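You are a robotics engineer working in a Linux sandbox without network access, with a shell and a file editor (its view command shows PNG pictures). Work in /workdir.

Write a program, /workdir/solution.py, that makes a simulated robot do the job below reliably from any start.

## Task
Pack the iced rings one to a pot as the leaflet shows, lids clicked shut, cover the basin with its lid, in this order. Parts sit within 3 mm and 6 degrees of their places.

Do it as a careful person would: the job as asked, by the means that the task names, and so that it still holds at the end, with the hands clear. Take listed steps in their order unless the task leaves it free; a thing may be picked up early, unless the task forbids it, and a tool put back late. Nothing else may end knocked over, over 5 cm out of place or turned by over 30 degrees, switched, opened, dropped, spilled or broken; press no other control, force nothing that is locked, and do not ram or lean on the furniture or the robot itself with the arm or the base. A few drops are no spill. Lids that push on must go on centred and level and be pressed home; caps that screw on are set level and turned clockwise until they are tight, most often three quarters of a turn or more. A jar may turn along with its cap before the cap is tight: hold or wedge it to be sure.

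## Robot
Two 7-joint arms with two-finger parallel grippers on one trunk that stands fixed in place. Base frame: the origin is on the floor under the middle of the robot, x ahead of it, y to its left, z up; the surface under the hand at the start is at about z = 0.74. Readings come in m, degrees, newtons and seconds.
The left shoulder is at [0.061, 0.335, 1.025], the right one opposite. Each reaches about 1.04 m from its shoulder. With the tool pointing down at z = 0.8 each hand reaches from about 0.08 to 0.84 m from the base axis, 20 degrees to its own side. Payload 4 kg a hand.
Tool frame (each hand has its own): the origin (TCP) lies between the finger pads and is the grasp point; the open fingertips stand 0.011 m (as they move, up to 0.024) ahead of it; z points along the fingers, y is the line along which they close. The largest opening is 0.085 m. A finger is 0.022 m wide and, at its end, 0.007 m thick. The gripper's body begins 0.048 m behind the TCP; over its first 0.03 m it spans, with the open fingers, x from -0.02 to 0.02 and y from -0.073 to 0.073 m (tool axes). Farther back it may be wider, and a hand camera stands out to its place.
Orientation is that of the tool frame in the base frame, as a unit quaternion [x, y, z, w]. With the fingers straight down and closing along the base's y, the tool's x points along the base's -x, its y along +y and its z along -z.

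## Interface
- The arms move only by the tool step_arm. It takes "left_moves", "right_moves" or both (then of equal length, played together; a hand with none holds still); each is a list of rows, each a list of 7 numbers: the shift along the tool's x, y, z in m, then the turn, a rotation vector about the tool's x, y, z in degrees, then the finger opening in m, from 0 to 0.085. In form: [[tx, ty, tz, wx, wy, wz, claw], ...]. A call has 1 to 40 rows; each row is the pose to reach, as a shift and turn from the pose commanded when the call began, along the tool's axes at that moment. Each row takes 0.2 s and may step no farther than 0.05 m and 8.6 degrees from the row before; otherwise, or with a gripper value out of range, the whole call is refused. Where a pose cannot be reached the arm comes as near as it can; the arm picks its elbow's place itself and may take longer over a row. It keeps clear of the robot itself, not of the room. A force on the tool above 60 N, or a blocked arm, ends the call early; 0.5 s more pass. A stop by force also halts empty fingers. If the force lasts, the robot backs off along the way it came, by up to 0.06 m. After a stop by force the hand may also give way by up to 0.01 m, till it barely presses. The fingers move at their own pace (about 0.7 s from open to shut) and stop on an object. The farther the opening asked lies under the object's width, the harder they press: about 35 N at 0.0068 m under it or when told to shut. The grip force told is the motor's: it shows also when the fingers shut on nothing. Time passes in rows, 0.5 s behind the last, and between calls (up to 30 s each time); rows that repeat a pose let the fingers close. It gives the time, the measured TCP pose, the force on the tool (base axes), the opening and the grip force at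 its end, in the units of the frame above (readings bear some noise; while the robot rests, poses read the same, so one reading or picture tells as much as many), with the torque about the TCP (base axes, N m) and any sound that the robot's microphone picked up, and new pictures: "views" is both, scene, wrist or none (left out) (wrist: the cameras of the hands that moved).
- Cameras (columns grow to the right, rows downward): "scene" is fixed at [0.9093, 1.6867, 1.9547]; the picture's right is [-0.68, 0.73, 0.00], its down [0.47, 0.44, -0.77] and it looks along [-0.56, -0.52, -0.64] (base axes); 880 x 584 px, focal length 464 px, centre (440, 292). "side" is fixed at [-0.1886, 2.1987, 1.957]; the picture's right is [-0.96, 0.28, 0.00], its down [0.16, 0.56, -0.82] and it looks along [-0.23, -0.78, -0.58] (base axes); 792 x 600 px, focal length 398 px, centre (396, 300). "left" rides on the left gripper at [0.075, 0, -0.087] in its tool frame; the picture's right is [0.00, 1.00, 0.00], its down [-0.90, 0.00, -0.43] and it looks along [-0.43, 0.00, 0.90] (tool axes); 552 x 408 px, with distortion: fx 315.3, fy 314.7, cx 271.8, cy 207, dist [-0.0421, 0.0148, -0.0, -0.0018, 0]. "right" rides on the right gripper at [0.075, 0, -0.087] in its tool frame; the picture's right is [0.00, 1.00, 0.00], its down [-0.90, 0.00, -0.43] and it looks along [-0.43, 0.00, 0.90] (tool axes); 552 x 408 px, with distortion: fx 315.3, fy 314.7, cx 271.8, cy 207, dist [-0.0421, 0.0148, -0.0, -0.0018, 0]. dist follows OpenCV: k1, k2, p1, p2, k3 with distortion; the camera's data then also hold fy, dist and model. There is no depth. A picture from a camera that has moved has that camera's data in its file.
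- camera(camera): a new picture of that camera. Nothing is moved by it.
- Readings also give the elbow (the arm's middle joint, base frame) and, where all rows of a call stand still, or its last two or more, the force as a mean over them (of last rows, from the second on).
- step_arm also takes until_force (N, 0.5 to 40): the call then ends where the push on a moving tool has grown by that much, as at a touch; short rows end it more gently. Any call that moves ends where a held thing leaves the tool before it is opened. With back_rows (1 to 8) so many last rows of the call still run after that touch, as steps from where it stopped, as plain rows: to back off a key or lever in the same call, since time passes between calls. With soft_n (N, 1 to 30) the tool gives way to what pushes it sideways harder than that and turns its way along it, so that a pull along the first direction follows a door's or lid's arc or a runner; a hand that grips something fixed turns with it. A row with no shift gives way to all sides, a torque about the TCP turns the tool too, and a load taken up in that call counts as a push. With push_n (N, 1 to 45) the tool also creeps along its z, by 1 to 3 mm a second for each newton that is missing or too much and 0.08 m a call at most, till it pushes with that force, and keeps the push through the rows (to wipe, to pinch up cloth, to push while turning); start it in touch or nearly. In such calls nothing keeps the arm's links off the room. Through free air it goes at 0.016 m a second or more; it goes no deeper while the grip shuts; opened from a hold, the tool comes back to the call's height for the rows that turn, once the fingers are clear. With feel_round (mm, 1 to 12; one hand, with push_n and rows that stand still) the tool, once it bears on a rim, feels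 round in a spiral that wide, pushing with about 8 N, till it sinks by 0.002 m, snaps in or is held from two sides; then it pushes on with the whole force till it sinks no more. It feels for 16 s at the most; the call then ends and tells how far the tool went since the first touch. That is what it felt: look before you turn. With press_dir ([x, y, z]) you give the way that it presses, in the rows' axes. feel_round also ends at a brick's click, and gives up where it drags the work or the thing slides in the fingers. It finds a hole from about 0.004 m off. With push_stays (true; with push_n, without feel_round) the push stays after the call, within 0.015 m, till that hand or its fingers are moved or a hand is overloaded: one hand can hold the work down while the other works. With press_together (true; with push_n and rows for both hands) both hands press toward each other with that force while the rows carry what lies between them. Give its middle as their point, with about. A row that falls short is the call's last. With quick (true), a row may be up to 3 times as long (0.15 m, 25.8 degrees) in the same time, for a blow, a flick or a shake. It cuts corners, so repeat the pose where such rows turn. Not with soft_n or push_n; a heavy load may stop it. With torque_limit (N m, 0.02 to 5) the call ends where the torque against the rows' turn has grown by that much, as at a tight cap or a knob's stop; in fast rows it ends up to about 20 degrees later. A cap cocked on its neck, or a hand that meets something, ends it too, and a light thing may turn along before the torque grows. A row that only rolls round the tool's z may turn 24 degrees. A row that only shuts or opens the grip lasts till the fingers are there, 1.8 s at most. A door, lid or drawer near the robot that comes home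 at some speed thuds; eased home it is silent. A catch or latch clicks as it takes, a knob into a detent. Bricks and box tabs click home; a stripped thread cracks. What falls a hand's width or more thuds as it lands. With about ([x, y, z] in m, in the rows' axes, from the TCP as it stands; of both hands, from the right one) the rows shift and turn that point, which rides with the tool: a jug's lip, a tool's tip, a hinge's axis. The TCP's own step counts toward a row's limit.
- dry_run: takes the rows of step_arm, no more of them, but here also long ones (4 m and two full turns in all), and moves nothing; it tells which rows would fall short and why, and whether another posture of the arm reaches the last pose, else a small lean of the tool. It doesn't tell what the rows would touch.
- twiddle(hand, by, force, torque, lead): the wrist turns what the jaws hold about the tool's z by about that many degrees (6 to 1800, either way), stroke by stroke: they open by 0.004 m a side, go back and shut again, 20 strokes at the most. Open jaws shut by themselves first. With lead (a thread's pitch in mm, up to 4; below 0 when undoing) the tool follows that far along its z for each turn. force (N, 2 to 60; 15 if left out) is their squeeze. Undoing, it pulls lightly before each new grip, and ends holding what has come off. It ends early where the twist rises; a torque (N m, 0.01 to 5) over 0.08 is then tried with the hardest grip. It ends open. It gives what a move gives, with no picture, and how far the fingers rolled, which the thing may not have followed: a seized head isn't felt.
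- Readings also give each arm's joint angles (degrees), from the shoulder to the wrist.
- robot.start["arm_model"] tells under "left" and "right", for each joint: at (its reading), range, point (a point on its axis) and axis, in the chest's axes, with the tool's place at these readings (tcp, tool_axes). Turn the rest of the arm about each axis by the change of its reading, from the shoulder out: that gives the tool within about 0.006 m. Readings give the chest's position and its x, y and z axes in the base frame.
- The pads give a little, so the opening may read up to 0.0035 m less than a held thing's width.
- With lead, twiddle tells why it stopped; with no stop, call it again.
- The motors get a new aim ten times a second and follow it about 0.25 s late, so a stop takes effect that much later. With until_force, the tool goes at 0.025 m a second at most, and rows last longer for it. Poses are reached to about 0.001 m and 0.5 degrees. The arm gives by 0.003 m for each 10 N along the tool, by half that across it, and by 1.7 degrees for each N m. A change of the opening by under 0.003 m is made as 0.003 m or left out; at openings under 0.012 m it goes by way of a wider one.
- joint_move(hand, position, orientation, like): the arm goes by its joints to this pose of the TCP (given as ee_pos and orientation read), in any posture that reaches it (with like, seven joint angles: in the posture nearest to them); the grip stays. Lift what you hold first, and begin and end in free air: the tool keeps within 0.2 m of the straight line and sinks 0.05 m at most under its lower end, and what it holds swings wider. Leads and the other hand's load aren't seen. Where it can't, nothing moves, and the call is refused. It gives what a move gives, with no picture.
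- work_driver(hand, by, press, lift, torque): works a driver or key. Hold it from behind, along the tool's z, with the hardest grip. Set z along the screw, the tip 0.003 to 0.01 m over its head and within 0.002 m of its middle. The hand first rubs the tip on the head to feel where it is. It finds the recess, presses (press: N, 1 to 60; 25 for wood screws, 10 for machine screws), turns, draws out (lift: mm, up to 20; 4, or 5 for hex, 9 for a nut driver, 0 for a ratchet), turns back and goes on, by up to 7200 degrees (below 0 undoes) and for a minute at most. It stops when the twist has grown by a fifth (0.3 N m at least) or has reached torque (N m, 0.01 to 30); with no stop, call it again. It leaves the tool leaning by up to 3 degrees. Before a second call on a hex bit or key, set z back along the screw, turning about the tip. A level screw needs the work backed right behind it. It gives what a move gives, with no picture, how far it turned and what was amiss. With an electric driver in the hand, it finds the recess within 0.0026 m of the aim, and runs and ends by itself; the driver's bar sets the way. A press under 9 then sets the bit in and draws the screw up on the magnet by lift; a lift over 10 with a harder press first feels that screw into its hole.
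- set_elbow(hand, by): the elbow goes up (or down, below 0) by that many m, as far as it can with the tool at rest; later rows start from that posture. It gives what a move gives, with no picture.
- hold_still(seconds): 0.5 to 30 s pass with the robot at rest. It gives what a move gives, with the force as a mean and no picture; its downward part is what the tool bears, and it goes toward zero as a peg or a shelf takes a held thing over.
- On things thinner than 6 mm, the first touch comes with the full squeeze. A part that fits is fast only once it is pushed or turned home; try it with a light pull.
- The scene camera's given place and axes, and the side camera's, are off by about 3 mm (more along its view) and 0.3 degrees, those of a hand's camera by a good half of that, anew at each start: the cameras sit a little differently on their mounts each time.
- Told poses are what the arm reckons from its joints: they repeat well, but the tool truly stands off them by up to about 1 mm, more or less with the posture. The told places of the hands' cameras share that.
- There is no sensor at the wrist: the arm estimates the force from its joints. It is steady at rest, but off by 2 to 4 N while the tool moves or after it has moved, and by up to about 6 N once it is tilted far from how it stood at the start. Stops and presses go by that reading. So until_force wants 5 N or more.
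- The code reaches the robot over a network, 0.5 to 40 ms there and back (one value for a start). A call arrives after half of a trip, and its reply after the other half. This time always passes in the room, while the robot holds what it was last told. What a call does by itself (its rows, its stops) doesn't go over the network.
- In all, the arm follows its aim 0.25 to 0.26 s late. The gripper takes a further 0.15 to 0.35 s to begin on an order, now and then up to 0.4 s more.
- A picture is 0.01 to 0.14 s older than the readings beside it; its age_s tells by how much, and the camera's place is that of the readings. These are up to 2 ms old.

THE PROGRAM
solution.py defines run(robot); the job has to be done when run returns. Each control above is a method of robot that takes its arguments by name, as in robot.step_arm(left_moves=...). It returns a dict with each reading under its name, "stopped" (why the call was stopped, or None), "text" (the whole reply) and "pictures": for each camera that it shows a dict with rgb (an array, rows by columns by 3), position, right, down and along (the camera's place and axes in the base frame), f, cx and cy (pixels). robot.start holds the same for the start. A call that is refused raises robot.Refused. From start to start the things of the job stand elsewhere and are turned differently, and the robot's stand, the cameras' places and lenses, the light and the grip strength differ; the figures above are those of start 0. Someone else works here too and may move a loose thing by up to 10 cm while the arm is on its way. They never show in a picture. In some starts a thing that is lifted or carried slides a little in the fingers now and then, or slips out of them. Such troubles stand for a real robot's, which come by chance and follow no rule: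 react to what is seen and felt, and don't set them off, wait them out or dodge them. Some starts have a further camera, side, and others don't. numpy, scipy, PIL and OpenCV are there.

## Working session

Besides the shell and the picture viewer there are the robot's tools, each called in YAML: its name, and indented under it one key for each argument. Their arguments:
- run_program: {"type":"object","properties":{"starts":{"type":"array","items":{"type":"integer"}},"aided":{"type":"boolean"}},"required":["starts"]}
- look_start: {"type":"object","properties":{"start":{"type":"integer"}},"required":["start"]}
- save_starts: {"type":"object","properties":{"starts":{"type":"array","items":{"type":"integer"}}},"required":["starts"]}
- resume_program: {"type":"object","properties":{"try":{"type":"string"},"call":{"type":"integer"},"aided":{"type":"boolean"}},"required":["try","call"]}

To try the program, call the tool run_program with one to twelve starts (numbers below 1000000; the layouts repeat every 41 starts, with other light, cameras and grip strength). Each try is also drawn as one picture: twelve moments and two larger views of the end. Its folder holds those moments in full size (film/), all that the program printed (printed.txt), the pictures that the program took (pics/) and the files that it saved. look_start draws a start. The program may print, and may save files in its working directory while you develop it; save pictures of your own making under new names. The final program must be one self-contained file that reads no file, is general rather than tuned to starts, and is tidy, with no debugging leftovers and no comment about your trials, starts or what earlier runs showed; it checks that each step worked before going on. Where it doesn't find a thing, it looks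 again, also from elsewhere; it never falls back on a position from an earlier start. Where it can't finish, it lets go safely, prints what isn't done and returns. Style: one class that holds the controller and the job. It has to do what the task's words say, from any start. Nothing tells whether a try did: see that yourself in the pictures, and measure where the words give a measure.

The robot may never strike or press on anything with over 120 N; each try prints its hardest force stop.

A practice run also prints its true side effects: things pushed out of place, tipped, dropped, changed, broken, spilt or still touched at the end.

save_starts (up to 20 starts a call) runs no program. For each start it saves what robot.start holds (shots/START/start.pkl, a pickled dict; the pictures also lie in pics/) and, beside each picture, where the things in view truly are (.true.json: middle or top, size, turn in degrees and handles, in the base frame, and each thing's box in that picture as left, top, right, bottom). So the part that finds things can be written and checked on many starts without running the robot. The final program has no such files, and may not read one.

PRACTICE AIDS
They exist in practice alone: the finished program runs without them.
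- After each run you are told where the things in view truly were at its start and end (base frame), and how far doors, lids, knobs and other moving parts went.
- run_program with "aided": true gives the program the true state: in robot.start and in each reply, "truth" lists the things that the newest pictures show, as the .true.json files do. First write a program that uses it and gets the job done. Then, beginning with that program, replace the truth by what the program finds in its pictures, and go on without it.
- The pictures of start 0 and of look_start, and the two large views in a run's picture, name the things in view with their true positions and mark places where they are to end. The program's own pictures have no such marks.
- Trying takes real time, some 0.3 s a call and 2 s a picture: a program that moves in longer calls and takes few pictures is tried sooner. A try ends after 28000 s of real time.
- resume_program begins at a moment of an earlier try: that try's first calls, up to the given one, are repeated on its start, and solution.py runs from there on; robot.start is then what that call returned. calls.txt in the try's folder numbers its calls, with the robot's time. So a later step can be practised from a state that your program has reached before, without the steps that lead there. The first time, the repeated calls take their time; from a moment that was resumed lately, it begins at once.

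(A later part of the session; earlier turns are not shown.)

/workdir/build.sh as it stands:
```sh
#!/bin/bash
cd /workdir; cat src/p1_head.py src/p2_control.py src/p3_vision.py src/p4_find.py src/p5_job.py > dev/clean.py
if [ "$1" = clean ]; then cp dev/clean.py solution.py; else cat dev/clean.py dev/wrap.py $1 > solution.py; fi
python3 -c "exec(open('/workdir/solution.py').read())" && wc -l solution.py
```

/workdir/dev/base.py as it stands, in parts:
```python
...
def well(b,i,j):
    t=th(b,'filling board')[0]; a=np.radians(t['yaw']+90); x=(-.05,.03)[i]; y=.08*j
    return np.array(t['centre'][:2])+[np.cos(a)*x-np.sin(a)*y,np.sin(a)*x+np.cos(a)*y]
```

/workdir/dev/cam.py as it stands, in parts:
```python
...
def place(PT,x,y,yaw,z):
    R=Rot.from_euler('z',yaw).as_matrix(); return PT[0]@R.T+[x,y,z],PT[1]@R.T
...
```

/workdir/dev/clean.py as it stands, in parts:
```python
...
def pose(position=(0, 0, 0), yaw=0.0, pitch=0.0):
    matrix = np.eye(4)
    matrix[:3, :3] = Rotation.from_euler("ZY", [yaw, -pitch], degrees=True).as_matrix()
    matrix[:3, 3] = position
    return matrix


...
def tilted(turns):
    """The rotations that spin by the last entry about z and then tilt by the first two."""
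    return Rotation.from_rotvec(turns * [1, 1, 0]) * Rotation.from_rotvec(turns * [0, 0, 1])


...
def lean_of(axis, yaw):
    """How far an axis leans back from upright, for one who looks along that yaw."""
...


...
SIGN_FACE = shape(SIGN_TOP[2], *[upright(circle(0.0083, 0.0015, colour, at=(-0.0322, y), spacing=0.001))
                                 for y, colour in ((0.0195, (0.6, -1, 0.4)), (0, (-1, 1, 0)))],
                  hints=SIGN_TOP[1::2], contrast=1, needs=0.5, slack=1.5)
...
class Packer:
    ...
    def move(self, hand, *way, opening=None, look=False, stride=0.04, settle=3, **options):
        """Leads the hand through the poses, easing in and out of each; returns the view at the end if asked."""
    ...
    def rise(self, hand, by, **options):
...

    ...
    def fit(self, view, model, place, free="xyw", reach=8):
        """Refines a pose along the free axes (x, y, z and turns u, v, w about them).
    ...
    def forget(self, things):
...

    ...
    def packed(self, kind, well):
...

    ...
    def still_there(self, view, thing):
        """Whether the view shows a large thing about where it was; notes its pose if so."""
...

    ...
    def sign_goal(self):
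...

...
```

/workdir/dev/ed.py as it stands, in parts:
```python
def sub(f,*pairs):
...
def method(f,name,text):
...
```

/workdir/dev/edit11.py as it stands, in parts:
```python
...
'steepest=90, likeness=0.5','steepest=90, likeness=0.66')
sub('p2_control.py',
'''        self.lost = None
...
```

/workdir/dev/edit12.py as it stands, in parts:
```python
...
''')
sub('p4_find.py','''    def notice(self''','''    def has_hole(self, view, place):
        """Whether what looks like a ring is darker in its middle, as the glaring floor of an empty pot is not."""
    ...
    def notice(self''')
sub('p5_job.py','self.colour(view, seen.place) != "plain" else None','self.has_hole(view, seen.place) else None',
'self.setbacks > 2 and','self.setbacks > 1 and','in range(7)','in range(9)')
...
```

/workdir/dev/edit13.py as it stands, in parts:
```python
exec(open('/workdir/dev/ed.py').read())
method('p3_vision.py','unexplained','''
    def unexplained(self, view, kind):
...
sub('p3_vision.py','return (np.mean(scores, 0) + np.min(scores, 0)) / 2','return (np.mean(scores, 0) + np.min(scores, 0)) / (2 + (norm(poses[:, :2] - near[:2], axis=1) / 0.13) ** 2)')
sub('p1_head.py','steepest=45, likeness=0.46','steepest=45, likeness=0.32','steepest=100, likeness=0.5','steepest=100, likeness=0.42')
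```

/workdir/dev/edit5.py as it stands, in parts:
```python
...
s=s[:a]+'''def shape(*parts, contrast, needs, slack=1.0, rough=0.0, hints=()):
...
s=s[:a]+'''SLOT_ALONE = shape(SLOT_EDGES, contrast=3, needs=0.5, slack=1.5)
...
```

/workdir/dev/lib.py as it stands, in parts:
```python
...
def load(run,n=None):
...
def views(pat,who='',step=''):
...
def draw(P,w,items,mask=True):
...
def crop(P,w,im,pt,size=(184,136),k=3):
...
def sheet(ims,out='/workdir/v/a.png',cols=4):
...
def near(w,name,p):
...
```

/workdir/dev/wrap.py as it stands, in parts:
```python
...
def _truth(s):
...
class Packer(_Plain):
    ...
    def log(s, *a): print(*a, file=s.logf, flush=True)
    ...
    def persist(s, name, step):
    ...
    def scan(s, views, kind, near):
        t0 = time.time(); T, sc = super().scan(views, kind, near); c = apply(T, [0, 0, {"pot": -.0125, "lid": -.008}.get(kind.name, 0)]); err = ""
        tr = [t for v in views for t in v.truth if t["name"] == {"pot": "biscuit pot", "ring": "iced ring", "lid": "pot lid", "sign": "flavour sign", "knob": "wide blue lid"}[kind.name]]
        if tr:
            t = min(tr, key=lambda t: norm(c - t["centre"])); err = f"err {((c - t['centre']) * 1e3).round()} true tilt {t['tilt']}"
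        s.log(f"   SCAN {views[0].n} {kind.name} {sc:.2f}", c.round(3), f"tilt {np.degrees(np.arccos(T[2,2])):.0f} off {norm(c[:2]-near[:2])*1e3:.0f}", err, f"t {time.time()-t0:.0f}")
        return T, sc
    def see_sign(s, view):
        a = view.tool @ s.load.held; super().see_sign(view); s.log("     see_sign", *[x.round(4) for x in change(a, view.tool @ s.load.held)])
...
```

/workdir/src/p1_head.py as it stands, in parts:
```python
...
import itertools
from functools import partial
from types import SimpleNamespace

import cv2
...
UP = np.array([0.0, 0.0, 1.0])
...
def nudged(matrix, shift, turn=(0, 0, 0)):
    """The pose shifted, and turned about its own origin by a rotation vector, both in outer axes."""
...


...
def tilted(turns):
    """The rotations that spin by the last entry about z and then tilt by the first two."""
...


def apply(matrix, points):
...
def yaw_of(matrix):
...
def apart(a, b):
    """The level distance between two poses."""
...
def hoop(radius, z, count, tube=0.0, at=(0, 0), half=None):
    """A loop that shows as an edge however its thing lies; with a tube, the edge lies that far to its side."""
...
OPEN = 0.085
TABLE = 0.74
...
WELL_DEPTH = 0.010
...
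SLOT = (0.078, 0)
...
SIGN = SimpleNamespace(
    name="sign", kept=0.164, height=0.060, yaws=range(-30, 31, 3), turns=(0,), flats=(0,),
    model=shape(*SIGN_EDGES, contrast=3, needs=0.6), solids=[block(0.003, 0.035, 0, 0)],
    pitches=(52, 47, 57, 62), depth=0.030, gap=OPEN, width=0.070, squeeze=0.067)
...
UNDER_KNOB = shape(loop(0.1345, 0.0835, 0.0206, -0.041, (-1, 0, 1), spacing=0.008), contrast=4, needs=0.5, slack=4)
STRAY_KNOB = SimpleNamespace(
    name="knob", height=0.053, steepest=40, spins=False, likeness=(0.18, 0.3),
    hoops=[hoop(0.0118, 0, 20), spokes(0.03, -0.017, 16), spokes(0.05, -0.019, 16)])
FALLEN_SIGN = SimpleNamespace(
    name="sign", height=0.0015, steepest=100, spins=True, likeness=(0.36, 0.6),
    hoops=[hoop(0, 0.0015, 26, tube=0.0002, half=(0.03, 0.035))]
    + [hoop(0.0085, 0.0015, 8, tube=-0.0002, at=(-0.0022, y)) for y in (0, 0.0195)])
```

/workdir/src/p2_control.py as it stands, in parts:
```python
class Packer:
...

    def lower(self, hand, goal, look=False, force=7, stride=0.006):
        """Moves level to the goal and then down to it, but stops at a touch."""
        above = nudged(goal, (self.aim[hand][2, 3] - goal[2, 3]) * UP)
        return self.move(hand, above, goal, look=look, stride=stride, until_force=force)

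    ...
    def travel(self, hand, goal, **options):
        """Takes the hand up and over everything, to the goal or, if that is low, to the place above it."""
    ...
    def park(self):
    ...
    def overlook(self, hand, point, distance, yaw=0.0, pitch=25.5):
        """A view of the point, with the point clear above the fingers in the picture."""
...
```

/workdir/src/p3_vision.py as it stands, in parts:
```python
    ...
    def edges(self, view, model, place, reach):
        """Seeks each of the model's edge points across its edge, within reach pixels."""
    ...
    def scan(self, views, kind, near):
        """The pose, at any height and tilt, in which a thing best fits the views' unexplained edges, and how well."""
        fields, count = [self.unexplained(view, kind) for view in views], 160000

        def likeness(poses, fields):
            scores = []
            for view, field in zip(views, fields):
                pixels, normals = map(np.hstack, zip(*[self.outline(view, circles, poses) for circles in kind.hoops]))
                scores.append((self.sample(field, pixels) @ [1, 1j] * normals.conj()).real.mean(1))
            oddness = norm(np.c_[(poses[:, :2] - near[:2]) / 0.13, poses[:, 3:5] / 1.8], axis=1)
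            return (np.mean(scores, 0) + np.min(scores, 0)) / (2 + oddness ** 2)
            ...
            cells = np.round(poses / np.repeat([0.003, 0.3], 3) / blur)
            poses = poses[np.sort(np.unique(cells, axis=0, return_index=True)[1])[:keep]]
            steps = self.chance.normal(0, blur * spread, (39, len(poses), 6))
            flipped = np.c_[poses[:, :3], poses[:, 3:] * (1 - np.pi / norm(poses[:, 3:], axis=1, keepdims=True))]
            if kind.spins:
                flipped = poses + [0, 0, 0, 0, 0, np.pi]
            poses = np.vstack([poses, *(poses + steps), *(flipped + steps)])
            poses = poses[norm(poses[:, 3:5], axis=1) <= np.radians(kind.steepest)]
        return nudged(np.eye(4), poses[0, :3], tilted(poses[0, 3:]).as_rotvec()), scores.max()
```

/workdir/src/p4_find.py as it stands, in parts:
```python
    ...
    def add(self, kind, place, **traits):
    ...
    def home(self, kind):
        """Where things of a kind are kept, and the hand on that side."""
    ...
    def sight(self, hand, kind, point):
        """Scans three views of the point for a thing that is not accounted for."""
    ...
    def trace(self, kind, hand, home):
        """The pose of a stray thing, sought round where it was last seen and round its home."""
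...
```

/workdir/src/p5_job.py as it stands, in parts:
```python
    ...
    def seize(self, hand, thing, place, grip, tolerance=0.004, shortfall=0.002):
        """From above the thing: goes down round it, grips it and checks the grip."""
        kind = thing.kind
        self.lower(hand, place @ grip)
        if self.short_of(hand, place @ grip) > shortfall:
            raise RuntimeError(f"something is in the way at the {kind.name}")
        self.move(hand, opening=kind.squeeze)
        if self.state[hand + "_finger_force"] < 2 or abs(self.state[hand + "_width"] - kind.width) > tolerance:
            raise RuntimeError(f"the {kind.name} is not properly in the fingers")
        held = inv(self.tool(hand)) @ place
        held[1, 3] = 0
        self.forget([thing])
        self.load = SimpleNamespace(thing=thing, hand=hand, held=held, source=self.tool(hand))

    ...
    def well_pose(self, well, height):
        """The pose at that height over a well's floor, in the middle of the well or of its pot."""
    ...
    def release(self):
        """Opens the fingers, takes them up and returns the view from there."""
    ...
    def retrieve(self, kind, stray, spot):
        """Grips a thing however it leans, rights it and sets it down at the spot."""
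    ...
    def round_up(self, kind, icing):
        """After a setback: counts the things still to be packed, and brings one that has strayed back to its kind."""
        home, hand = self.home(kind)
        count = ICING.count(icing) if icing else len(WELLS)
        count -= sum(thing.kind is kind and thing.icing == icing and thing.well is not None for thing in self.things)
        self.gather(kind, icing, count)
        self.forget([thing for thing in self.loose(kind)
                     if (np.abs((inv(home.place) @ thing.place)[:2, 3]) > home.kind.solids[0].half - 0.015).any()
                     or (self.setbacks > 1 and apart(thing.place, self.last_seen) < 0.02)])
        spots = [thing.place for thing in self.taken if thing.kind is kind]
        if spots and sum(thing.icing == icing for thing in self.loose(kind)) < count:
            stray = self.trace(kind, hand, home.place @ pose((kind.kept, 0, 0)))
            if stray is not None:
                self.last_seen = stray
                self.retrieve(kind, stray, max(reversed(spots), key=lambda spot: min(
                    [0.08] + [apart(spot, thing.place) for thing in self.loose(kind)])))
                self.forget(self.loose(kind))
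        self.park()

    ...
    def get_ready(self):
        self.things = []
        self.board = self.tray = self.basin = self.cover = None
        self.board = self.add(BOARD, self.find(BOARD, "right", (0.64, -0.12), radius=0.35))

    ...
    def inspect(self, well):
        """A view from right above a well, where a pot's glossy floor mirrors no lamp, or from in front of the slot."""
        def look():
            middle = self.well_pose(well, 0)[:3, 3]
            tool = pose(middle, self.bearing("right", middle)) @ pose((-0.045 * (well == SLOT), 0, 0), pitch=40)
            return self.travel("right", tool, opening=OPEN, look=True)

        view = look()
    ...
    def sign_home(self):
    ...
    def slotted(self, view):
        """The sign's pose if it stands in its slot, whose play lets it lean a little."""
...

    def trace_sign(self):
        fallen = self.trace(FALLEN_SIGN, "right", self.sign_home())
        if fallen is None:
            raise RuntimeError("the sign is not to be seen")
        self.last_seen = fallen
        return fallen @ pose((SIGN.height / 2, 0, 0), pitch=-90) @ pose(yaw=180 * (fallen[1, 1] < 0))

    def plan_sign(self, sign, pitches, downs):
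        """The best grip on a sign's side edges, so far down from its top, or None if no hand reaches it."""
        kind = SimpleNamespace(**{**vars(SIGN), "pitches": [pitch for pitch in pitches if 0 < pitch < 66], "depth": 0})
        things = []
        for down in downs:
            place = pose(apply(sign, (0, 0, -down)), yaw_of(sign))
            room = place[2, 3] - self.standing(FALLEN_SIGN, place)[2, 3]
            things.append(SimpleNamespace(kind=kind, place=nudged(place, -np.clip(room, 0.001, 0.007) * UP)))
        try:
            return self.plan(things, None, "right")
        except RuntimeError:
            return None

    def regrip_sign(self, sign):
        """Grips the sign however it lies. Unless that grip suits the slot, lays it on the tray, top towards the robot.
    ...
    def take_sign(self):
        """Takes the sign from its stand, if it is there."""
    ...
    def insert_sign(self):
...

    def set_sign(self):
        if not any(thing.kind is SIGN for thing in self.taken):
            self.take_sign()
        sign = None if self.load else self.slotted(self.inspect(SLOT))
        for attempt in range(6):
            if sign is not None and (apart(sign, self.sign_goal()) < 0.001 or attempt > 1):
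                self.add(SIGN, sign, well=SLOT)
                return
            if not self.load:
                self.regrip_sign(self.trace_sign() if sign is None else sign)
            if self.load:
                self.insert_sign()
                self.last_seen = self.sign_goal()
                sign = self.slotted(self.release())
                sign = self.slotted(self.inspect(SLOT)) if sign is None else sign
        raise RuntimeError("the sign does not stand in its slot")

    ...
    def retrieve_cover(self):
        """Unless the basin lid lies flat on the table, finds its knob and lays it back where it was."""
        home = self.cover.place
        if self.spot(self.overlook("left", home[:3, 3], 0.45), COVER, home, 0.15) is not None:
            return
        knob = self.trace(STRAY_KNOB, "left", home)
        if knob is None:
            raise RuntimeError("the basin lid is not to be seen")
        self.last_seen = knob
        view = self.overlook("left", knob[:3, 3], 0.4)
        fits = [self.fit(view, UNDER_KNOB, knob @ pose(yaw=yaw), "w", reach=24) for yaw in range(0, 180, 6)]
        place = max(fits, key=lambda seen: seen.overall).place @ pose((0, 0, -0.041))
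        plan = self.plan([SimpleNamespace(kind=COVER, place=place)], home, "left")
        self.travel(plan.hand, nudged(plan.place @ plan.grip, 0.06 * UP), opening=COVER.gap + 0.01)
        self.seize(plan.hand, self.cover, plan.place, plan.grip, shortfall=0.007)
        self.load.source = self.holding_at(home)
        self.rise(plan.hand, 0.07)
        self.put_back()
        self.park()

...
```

```bash
cd /workdir; cat > dev/t_sl.py <<'E'
import sys; sys.path.insert(0,'/workdir/dev')
from lib import *
ims=[]
for P,w in views('042*',who='^exp>overlook'):
    ok=P.still_there(w,P.board)
    g=P.sign_goal()
    fits=[P.fit(w,SIGN_FACE,g@pose((0,0,-.055),pitch=l)@pose((0,0,.055)),'xy',reach=5) for l in (0,-3.5,3.5,-7,7)]
    b=max(fits,key=lambda s:s.overall)
    t=near(w,'flavour sign',g[:3,3]); bd=near(w,'filling board',g[:3,3])
    f=P.fit(w,SIGN_FACE,b.place,'xyv',reach=5)
    print(w.name[:9],ok,[round(s.support,2) for s in fits],'top',((inv(g)@b.place)[:2,3]*1e3).round(1),'lean',round(lean_of(b.place[:3,2],0),1),round(lean_of(f.place[:3,2],0),1),round(f.support,2),'true',t['tilt'],bd and ((np.array(t['centre'])-bd['centre'])*1e3).round()[:2])
    if t['tilt']>2 or len(ims)<2: ims.append(crop(P,w,draw(P,w,[(SIGN_FACE,b.place)]),g[:3,3]))
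sheet(ims,cols=3)
E
python3 dev/t_sl.py
```

```text
101/v014  True [np.float64(1.0), np.float64(0.13), np.float64(0.0), np.float64(0.0), np.float64(0.01)] top [0.2 0. ] lean -0.0 0.1 1.0 true 0 [78.  0.]
101/v018  True [np.float64(1.0), np.float64(0.15), np.float64(0.0), np.float64(0.0), np.float64(0.0)] top [0. 0.] lean -0.0 0.2 1.0 true 0 [78.  0.]
101/v022  True [np.float64(1.0), np.float64(0.13), np.float64(0.0), np.float64(0.0), np.float64(0.0)] top [-0.2 -0.2] lean -0.0 0.2 1.0 true 0 [78.  0.]
101/v026  True [np.float64(1.0), np.float64(0.4), np.float64(0.0), np.float64(0.0), np.float64(0.06)] top [0.1 0.2] lean -0.0 -0.0 1.0 true 0 [78.  0.]
101/v030  True [np.float64(1.0), np.float64(0.15), np.float64(0.0), np.float64(0.0), np.float64(0.0)] top [-0.2  0.3] lean -0.0 0.1 1.0 true 0 [78.  1.]
101/v034  True [np.float64(1.0), np.float64(0.12), np.float64(0.0), np.float64(0.0), np.float64(0.13)] top [-0.4  0.1] lean -0.0 0.0 1.0 true 0 [77.  0.]
101/v038  True [np.float64(1.0), np.float64(0.13), np.float64(0.0), np.float64(0.0), np.float64(0.01)] top [0. 0.] lean -0.0 0.2 1.0 true 0 [78.  0.]
101/v042  True [np.float64(1.0), np.float64(0.12), np.float64(0.0), np.float64(0.0), np.float64(0.0)] top [-0.  -0.1] lean -0.0 0.1 1.0 true 0 [78. -1.]
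101/v046  True [np.float64(0.8), np.float64(0.31), np.float64(0.13), np.float64(1.0), np.float64(0.0)] top [6.6 0.3] lean -7.0 -6.8 1.0 true 7 [81.  0.]
104/v014  True [np.float64(1.0), np.float64(0.08), np.float64(0.0), np.float64(0.54), np.float64(0.37)] top [-0.6  0.6] lean -0.0 0.1 1.0 true 0 [78.  1.]
104/v018  True [np.float64(1.0), np.float64(0.13), np.float64(0.0), np.float64(0.56), np.float64(0.17)] top [-0.3 -0.1] lean -0.0 0.1 1.0 true 0 [78.  0.]
104/v022  True [np.float64(1.0), np.float64(0.08), np.float64(0.0), np.float64(0.56), np.float64(0.13)] top [-0.3  0. ] lean -0.0 0.2 1.0 true 0 [78.  0.]
104/v026  True [np.float64(1.0), np.float64(0.15), np.float64(0.0), np.float64(0.35), np.float64(0.44)] top [-0.2  0.5] lean -0.0 0.0 1.0 true 0 [78.  1.]
104/v030  True [np.float64(1.0), np.float64(0.13), np.float64(0.0), np.float64(0.56), np.float64(0.51)] top [-0.   0.1] lean -0.0 0.1 1.0 true 0 [78.  0.]
104/v034  True [np.float64(1.0), np.float64(0.0), np.float64(0.0), np.float64(0.56), np.float64(0.33)] top [-0.  0.] lean -0.0 0.2 1.0 true 0 [78.  0.]
104/v038  True [np.float64(1.0), np.float64(0.15), np.float64(0.0), np.float64(0.56), np.float64(0.46)] top [-0.3  0.3] lean -0.0 0.0 1.0 true 0 [78.  1.]
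104/v042  True [np.float64(1.0), np.float64(0.12), np.float64(0.0), np.float64(0.56), np.float64(0.49)] top [0.3 0.5] lean -0.0 0.3 1.0 true 0 [78.  1.]
104/v046  True [np.float64(1.0), np.float64(0.15), np.float64(0.0), np.float64(0.4), np.float64(0.44)] top [-0.7 -0.1] lean -0.0 0.1 1.0 true 0 [77.  0.]
107/v014  True [np.float64(1.0), np.float64(0.1), np.float64(0.0), np.float64(0.34), np.float64(0.46)] top [0.5 0.7] lean -0.0 0.3 1.0 true 0 [78.  1.]
107/v018  True [np.float64(1.0), np.float64(0.13), np.float64(0.0), np.float64(0.01), np.float64(0.47)] top [0.5 0.3] lean -0.0 0.1 1.0 true 0 [79.  0.]
107/v022  True [np.float64(1.0), np.float64(0.0), np.float64(0.0), np.float64(0.49), np.float64(0.47)] top [-0.3  0.3] lean -0.0 0.2 1.0 true 0 [78.  0.]
107/v026  True [np.float64(1.0), np.float64(0.12), np.float64(0.0), np.float64(0.41), np.float64(0.47)] top [0.2 0.3] lean -0.0 0.1 1.0 true 0 [78.  0.]
107/v030  True [np.float64(1.0), np.float64(0.13), np.float64(0.0), np.float64(0.4), np.float64(0.39)] top [-0.3  0.3] lean -0.0 -0.1 1.0 true 0 [78.  0.]
107/v034  True [np.float64(1.0), np.float64(0.12), np.float64(0.0), np.float64(0.39), np.float64(0.43)] top [-0.2  0.2] lean -0.0 0.2 1.0 true 0 [78.  0.]
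107/v038  True [np.float64(1.0), np.float64(0.1), np.float64(0.0), np.float64(0.47), np.float64(0.34)] top [-0.3  0.2] lean -0.0 0.2 1.0 true 0 [78.  0.]
107/v042  True [np.float64(1.0), np.float64(0.1), np.float64(0.0), np.float64(0.06), np.float64(0.49)] top [0.2 0.1] lean -0.0 0.1 1.0 true 0 [78.  0.]
107/v046  True [np.float64(1.0), np.float64(0.08), np.float64(0.0), np.float64(0.07), np.float64(0.41)] top [-0.1 -0.1] lean -0.0 0.2 1.0 true 0 [78.  0.]
112/v016  True [np.float64(0.3), np.float64(0.98), np.float64(0.63), np.float64(1.0), np.float64(0.26)] top [6.  0.4] lean -7.0 -5.6 1.0 true 6 [81.  3.]
112/v022  True [np.float64(1.0), np.float64(0.1), np.float64(0.0), np.float64(0.0), np.float64(0.0)] top [-0.1  0.1] lean -0.0 0.1 1.0 true 0 [78.  2.]
112/v026  True [np.float64(0.0), np.float64(0.54), np.float64(1.0), np.float64(0.37), np.float64(0.0)] top [-3.9  0.1] lean 3.5 3.7 1.0 true 4 [76.  2.]
112/v030  True [np.float64(1.0), np.float64(0.08), np.float64(0.0), np.float64(0.11), np.float64(0.01)] top [ 0.4 -0.4] lean -0.0 0.2 1.0 true 0 [79.  2.]
112/v034  True [np.float64(1.0), np.float64(0.08), np.float64(0.0), np.float64(0.0), np.float64(0.0)] top [-0.1  0.3] lean -0.0 0.1 1.0 true 0 [78.  3.]
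112/v038  True [np.float64(1.0), np.float64(0.06), np.float64(0.0), np.float64(0.17), np.float64(0.0)] top [0.2 0.5] lean -0.0 0.1 1.0 true 0 [78.  3.]
112/v044  True [np.float64(1.0), np.float64(0.13), np.float64(0.0), np.float64(0.0), np.float64(0.0)] top [-0.4  0.4] lean -0.0 0.1 1.0 true 0 [78.  3.]
112/v048  True [np.float64(1.0), np.float64(0.13), np.float64(0.0), np.float64(0.0), np.float64(0.0)] top [-0.1  0.3] lean -0.0 0.2 1.0 true 0 [78.  3.]
112/v052  True [np.float64(1.0), np.float64(0.17), np.float64(0.0), np.float64(0.0), np.float64(0.0)] top [-0.5  0.3] lean -0.0 0.1 1.0 true 0 [77.  3.]
114/v015  True [np.float64(1.0), np.float64(0.13), np.float64(0.0), np.float64(0.0), np.float64(0.34)] top [-0.7 -0. ] lean -0.0 -0.1 1.0 true 0 [78. -1.]
114/v019  True [np.float64(0.54), np.float64(0.54), np.float64(0.0), np.float64(0.0), np.float64(1.0)] top [-6.7  0.2] lean 7.0 7.0 1.0 true 7 [75. -1.]
114/v023  True [np.float64(1.0), np.float64(0.12), np.float64(0.0), np.float64(0.0), np.float64(0.04)] top [-0.1  0.1] lean -0.0 0.1 1.0 true 0 [78. -1.]
114/v027  True [np.float64(1.0), np.float64(0.12), np.float64(0.0), np.float64(0.0), np.float64(0.34)] top [-0.5  0.6] lean -0.0 0.2 1.0 true 0 [78.  0.]
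114/v031  True [np.float64(1.0), np.float64(0.15), np.float64(0.0), np.float64(0.0), np.float64(0.26)] top [0.1 0.3] lean -0.0 0.1 1.0 true 0 [78. -1.]
114/v035  True [np.float64(1.0), np.float64(0.12), np.float64(0.0), np.float64(0.0), np.float64(0.29)] top [-0.6  0. ] lean -0.0 0.0 1.0 true 0 [78. -1.]
114/v039  True [np.float64(1.0), np.float64(0.15), np.float64(0.0), np.float64(0.0), np.float64(0.01)] top [-0.3 -0.1] lean -0.0 0.1 1.0 true 0 [78. -1.]
114/v043  True [np.float64(1.0), np.float64(0.13), np.float64(0.0), np.float64(0.13), np.float64(0.33)] top [0.1 0.3] lean -0.0 0.2 1.0 true 0 [78. -1.]
114/v047  True [np.float64(1.0), np.float64(0.1), np.float64(0.0), np.float64(0.0), np.float64(0.33)] top [-0.1 -0.2] lean -0.0 0.1 1.0 true 0 [78. -1.]
116/v014  True [np.float64(1.0), np.float64(0.1), np.float64(0.0), np.float64(0.12), np.float64(0.01)] top [-0.6  0.4] lean -0.0 0.0 1.0 true 0 [77.  0.]
116/v018  True [np.float64(1.0), np.float64(0.0), np.float64(0.0), np.float64(0.25), np.float64(0.0)] top [-0.3  0.6] lean -0.0 0.3 1.0 true 0 [78.  2.]
116/v022  True [np.float64(1.0), np.float64(0.12), np.float64(0.27), np.float64(0.56), np.float64(0.0)] top [0.1 0.2] lean -0.0 0.3 1.0 true 0 [78.  1.]
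116/v026  True [np.float64(1.0), np.float64(0.1), np.float64(0.0), np.float64(0.56), np.float64(0.0)] top [0.3 0.4] lean -0.0 0.2 1.0 true 0 [78.  1.]
116/v030  True [np.float64(1.0), np.float64(0.17), np.float64(0.0), np.float64(0.12), np.float64(0.13)] top [-0.4  0.8] lean -0.0 0.1 1.0 true 0 [78.  1.]
116/v034  True [np.float64(1.0), np.float64(0.0), np.float64(0.0), np.float64(0.54), np.float64(0.0)] top [-0.1 -0.2] lean -0.0 0.3 1.0 true 0 [78.  0.]
116/v038  True [np.float64(1.0), np.float64(0.12), np.float64(0.0), np.float64(0.54), np.float64(0.01)] top [0.2 0.5] lean -0.0 0.1 1.0 true 0 [78.  1.]
116/v042  True [np.float64(1.0), np.float64(0.12), np.float64(0.0), np.float64(0.56), np.float64(0.0)] top [-0.3  0.2] lean -0.0 0.4 1.0 true 0 [78.  1.]
116/v046  True [np.float64(1.0), np.float64(0.06), np.float64(0.0), np.float64(0.23), np.float64(0.0)] top [-0.7  0.2] lean -0.0 0.2 1.0 true 0 [77.  1.]
```

```bash
cd /workdir; mkdir -p bak/b30; cp src/*.py bak/b30/; cat dev/ed.py; cat > /tmp/e.py <<'E'
import sys; sys.path.insert(0,'/workdir/dev')
from ed import *
sub('p1_head.py','''    + [hoop(0.0085, 0.0015, 8, tube=-0.0002, at=(-0.0022, y)) for y in (0, 0.0195)])
''','''    + [hoop(0.0085, 0.0015, 8, tube=-0.0002, at=(-0.0022, y)) for y in (0, 0.0195)])
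SIGN_ON_EDGE = SimpleNamespace(
    name="sign", height=SIGN.height, steepest=35, spins=True, likeness=(0.5, 0.75),
    hoops=[hoop(0, 0, 26, tube=0.0002, half=(0.0015, 0.035))])
''')
sub('p2_control.py','''    def lower(self, hand, goal, look=False, force=7, stride=0.006):
        """Moves level to the goal and then down to it, but stops at a touch."""
        above = nudged(goal, (self.aim[hand][2, 3] - goal[2, 3]) * UP)
''','''    def lower(self, hand, goal, look=False, force=7, stride=0.006, axis=UP):
        """Moves level to an axis through the goal and then down along it, but stops at a touch."""
        above = nudged(goal, (self.aim[hand][2, 3] - goal[2, 3]) * axis / axis[2])
''')
sub('p3_vision.py','''        """The pose, at any height and tilt, in which a thing best fits the views' unexplained edges, and how well."""
''','''        """The pose, at any height and tilt, in which a thing best fits the views' unexplained edges.

        Its trust is above 0 where the find is likely and above 1 where it is sure.
        """
''','''        return nudged(np.eye(4), poses[0, :3], tilted(poses[0, 3:]).as_rotvec()), scores.max()
''','''        likely, sure = kind.likeness
        return SimpleNamespace(kind=kind, place=nudged(np.eye(4), poses[0, :3], tilted(poses[0, 3:]).as_rotvec()),
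                               trust=(scores.max() - likely) / (sure - likely))
''')
method('p4_find.py','sight','''    def sight(self, hand, kinds, point):
        """Scans three views of the point for things of these kinds that are not accounted for."""
        bearing, outward = self.bearing(hand, point), 1 if hand == "left" else -1
        farther = 0.1 if kinds[0] is STRAY_KNOB else 0
        self.park()
        views = [self.overlook(hand, point, distance + farther, bearing + outward * turn, pitch)
                 for distance, turn, pitch in ((0.27, 0, 25), (0.19, 25, 45), (0.19, -20, 12))]
        return max((self.scan(views, kind, point) for kind in kinds), key=attrgetter("trust"))
''')
method('p4_find.py','trace','''    def trace(self, hand, home, *kinds):
        """A stray thing, sought round where it was last seen and round its home, or None."""
        shifts = [(0, 0, 0)] + [pose(yaw=angle)[:3, 0] * 0.09 for angle in range(0, 360, 60)]
        best = SimpleNamespace(trust=0)
        for middle, shift in itertools.product((self.last_seen, home), shifts):
            point = np.array([*middle[:2, 3], TABLE + 0.025]) + shift
            if point[1] > self.rightmost and best.trust <= 1:
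                finds = [best, self.sight(hand, kinds, point)]
                if finds[1].trust > best.trust and apart(finds[1].place, pose(point)) > 0.02:
                    finds.append(self.sight(hand, kinds, finds[1].place[:3, 3]))
                best = max(finds, key=attrgetter("trust"))
        self.park()
        if not best.trust:
            return None
        self.last_seen = best.place
        return best
''')
sub('p1_head.py','from functools import partial\n','from functools import partial\nfrom operator import attrgetter\n')
sub('p5_job.py','''        self.lower(hand, place @ grip)
''','''        self.lower(hand, place @ grip, axis=place[:3, 2])
''','''            stray = self.trace(kind, hand, home.place @ pose((kind.kept, 0, 0)))
            if stray is not None:
                self.last_seen = stray
                self.retrieve(kind, stray, max(''','''            stray = self.trace(hand, home.place @ pose((kind.kept, 0, 0)), kind)
            if stray:
                self.retrieve(kind, stray.place, max(''',
'''        knob = self.trace(STRAY_KNOB, "left", home)
        if knob is None:
            raise RuntimeError("the basin lid is not to be seen")
        self.last_seen = knob
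        view = self.overlook("left", knob[:3, 3], 0.4)
        fits = [self.fit(view, UNDER_KNOB, knob @ pose(yaw=yaw), "w", reach=24) for yaw in range(0, 180, 6)]
        place = max(fits, key=lambda seen: seen.overall).place @ pose((0, 0, -0.041))
''','''        knob = self.trace("left", home, STRAY_KNOB)
        if not knob:
            raise RuntimeError("the basin lid is not to be seen")
        view = self.overlook("left", knob.place[:3, 3], 0.4)
        fits = [self.fit(view, UNDER_KNOB, knob.place @ pose(yaw=yaw), "w", reach=24) for yaw in range(0, 180, 6)]
        place = max(fits, key=attrgetter("overall")).place @ pose((0, 0, -0.041))
''','''            middle = self.well_pose(well, 0)[:3, 3]
            tool = pose(middle, self.bearing("right", middle)) @ pose((-0.045 * (well == SLOT), 0, 0), pitch=40)
            return self.travel("right", tool, opening=OPEN, look=True)
''','''            if well == SLOT:
                return self.overlook("right", self.sign_goal()[:3, 3], 0.2, yaw_of(self.board.place), 45)
            middle = self.well_pose(well, 0)[:3, 3]
            return self.travel("right", pose(middle, self.bearing("right", middle), 40), opening=OPEN, look=True)
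''','''            place = pose(apply(sign, (0, 0, -down)), yaw_of(sign))
            room''','''            place = sign @ pose(-down * UP, pitch=-lean)
            place = place if abs(lean) < 30 else pose(place[:3, 3], yaw_of(sign))
            room''','''        things = []
        for down in downs:''','''        things, lean = [], lean_of(sign[:3, 2], yaw_of(sign))
        for down in downs:''')
method('p5_job.py','slotted','''    def slotted(self):
        """The sign's pose if it stands in its slot, whose play may let it lean."""
        view, stem = self.inspect(SLOT), pose((SIGN.height - WELL_DEPTH / 2) * UP)
        pivot = self.sign_goal() @ inv(stem)
        seen = max((self.fit(view, SIGN_FACE, pivot @ pose(pitch=lean) @ stem, "xyv", reach=5)
                    for lean in (0, -3.5, 3.5, -7, 7)), key=attrgetter("overall"))
        if seen.good and seen.shown > 0.6 and apart(seen.place @ inv(stem), pivot) < 0.003:
            return seen.place
        return None
''')
method('p5_job.py','trace_sign','''    def trace_sign(self):
        stray = self.trace("right", self.sign_home(), FALLEN_SIGN, SIGN_ON_EDGE)
        if not stray:
            raise RuntimeError("the sign is not to be seen")
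        if stray.kind is FALLEN_SIGN:
            sign = stray.place @ pose((SIGN.height / 2, 0, 0), pitch=-90)
        else:  # The top edge tells nothing of a lean.
            sign = stray.place @ pose(pitch=-lean_of(stray.place[:3, 2], yaw_of(stray.place)))
        return sign @ pose(yaw=180 * (sign[1, 1] < 0))
''')
method('p5_job.py','set_sign','''    def set_sign(self):
        if not any(thing.kind is SIGN for thing in self.taken):
            self.take_sign()
        for tolerance in np.linspace(0.002, 0.0045, 8):
            if self.load:
                self.insert_sign()
                self.last_seen = self.sign_goal()
                self.release()
            sign = self.slotted()
            if sign is not None and apart(sign, self.sign_goal()) < tolerance:
                self.add(SIGN, sign, well=SLOT)
                return
            self.regrip_sign(self.trace_sign() if sign is None else sign)
        raise RuntimeError("the sign does not stand upright in its slot")
''')
E
python3 /tmp/e.py; grep -n "def trace" -A22 src/p4_find.py | head -30; cat dev/x_inj.py
```

```text
def sub(f,*pairs):
    p='/workdir/src/'+f; s=open(p).read()
    for a,b in zip(pairs[::2],pairs[1::2]):
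        assert s.count(a)==1,(s.count(a),a); s=s.replace(a,b)
    open(p,'w').write(s)
def method(f,name,text):
    import re
    p='/workdir/src/'+f; s=open(p).read()
    m=re.search(r'(    @staticmethod\n)?    def '+name+r'\(.*?\n(?=\n    (def |@|# ---)|\n\ndef |\n?\Z)',s,re.S); assert m,name
    s=s[:m.start()]+text.strip('\n')+'\n'+s[m.end():] if text.strip() else s[:m.start()]+s[m.end()+1:]
    open(p,'w').write(s)
178:    def trace(self, hand, home, *kinds):
179-        """A stray thing, sought round where it was last seen and round its home, or None."""
180-        shifts = [(0, 0, 0)] + [pose(yaw=angle)[:3, 0] * 0.09 for angle in range(0, 360, 60)]
181-        best = SimpleNamespace(trust=0)
182-        for middle, shift in itertools.product((self.last_seen, home), shifts):
183-            point = np.array([*middle[:2, 3], TABLE + 0.025]) + shift
184-            if point[1] > self.rightmost and best.trust <= 1:
185-                finds = [best, self.sight(hand, kinds, point)]
186-                if finds[1].trust > best.trust and apart(finds[1].place, pose(point)) > 0.02:
187-                    finds.append(self.sight(hand, kinds, finds[1].place[:3, 3]))
188-                best = max(finds, key=attrgetter("trust"))
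189-        self.park()
190-        if not best.trust:
191-            return None
192-        self.last_seen = best.place
193-        return best
194-


_Base = Packer
class Packer(_Base):
    """Drops things on purpose, to practise the recovery."""
    def __init__(s, robot):
        super().__init__(robot); s.armed = False
        s.rng = np.random.default_rng(int(abs(robot.start["left_ee_pos"][0] * 1e4 + robot.start["right_ee_pos"][1] * 1e5)) + globals().get("SEED", 0))
    def play(s, hand, poses, **o):
        if s.armed and s.load and s.who().endswith("travel") and len(poses) > 11:
            s.armed = False
            k = int(s.rng.integers(2, len(poses) - 5))
            if s.rng.random() < .25 and s.load.thing.kind in (POT, LID, RING):
                return super().play(hand, poses, **o) or setattr(s, "armed", "late")
            return s.drop(hand, poses, k)
        if s.armed == "late" and s.load and s.who().endswith("travel"):
            s.armed = False
            return s.drop(hand, poses, int(s.rng.integers(0, 3)))
        return super().play(hand, poses, **o)
    def drop(s, hand, poses, k):
        poses = poses[:k + 4]; axes = (s.aim[hand] @ FLIP)[:3, :3]
        rows = [[*map(float, a @ axes), *map(float, np.degrees(b @ axes)), float(min(OPEN, s.opening[hand] + (0.014 if i >= k else 0)))] for i, (a, b) in enumerate(change(s.aim[hand], g) for g in poses)]
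        s.state = s.robot.step_arm(**{hand + "_moves": rows}, views="none"); s.aim[hand] = s.tool(hand)
        s.dropped = (s.load.thing.kind, poses[k] @ s.load.held, getattr(s.load.thing, "icing", None))
        s.log("DROP", s.load.thing.kind.name, s.dropped[1][:3, 3].round(3))
        s.opening[hand] = min(OPEN, s.opening[hand] + 0.014)
        return _Base.play(s, hand, [s.aim[hand]] * 2, views="none")
```

```bash
cd /workdir; python3 - <<'E'
s=open('dev/wrap.py').read()
s=s.replace('t0 = time.time(); T, sc = super().scan(views, kind, near); c = apply(T, [0, 0, {"pot": -.0125, "lid": -.008}.get(kind.name, 0)])','t0 = time.time(); R = super().scan(views, kind, near); T, sc = R.place, R.trust; c = apply(T, [0, 0, -.03 if kind is SIGN_ON_EDGE else {"pot": -.0125, "lid": -.008}.get(kind.name, 0)])')
s=s.replace('        return T, sc\n','        return R\n').replace('{kind.name} {sc:.2f}"','{kind.name}{\'-edge\' * (kind is SIGN_ON_EDGE)} {sc:.2f}"')
open('dev/wrap.py','w').write(s)
E
cat > dev/x_edge.py <<'E'

_R = Packer
class Packer(_R):
    def tsign(s):
        t = [x for x in _truth(s.state) if x["name"] == "flavour sign"]
        return t[0] if t else None
    def work(s):
        s.rng = np.random.default_rng(int(abs(s.state["left_ee_pos"][0] * 1e4 + s.state["right_ee_pos"][1] * 1e5)))
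        for name, step in [("find the board", s.get_ready), ("cal", partial(s.calibrate, "right")), ("survey", s.survey)]:
            if not s.persist(name, step): return
        for k in range(4):
            s.flat = False
            s.persist(f"drop{k}", partial(s.dropit, k))
            if s.flat: break
            s.persist(f"sign{k}", s.signit)
        s.park()
    def signit(s):
        if s.setbacks > 2: print("GAVE UP"); return
        s.set_sign(); print("SET", s.tsign(), s.sign_goal()[:3, 3].round(4))
    def dropit(s, k):
        if s.setbacks: s.flat = True; return
        if k == 0: s.take_sign()
        else:
            t = s.packed(SIGN, SLOT)
            if t is None: s.flat = True; return
            s.forget([t]); s.regrip_sign(t.place)
        base = s.sign_home() if k % 2 == 0 else s.sign_goal()
        side = s.rng.uniform(0.005, 0.05) * s.rng.choice([-1, 1])
        goal = base @ pose((0, side, 0.016))
        tool = goal @ inv(s.load.held)
        s.travel("right", tool); s.lower("right", tool)
        s.load = None; s.last_seen = goal
        s.move("right", opening=OPEN); s.rise("right", 0.045)
        s.overlook("right", base[:3, 3], 0.25, 0, 45)
        t = s.tsign(); print("DROPPED", k, round(side, 3), t); s.log("DROPPED", k, round(side, 3), t)
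        s.flat = t is None or t["tilt"] > 60
E
./build.sh dev/x_edge.py
```

```text
1554 solution.py
```

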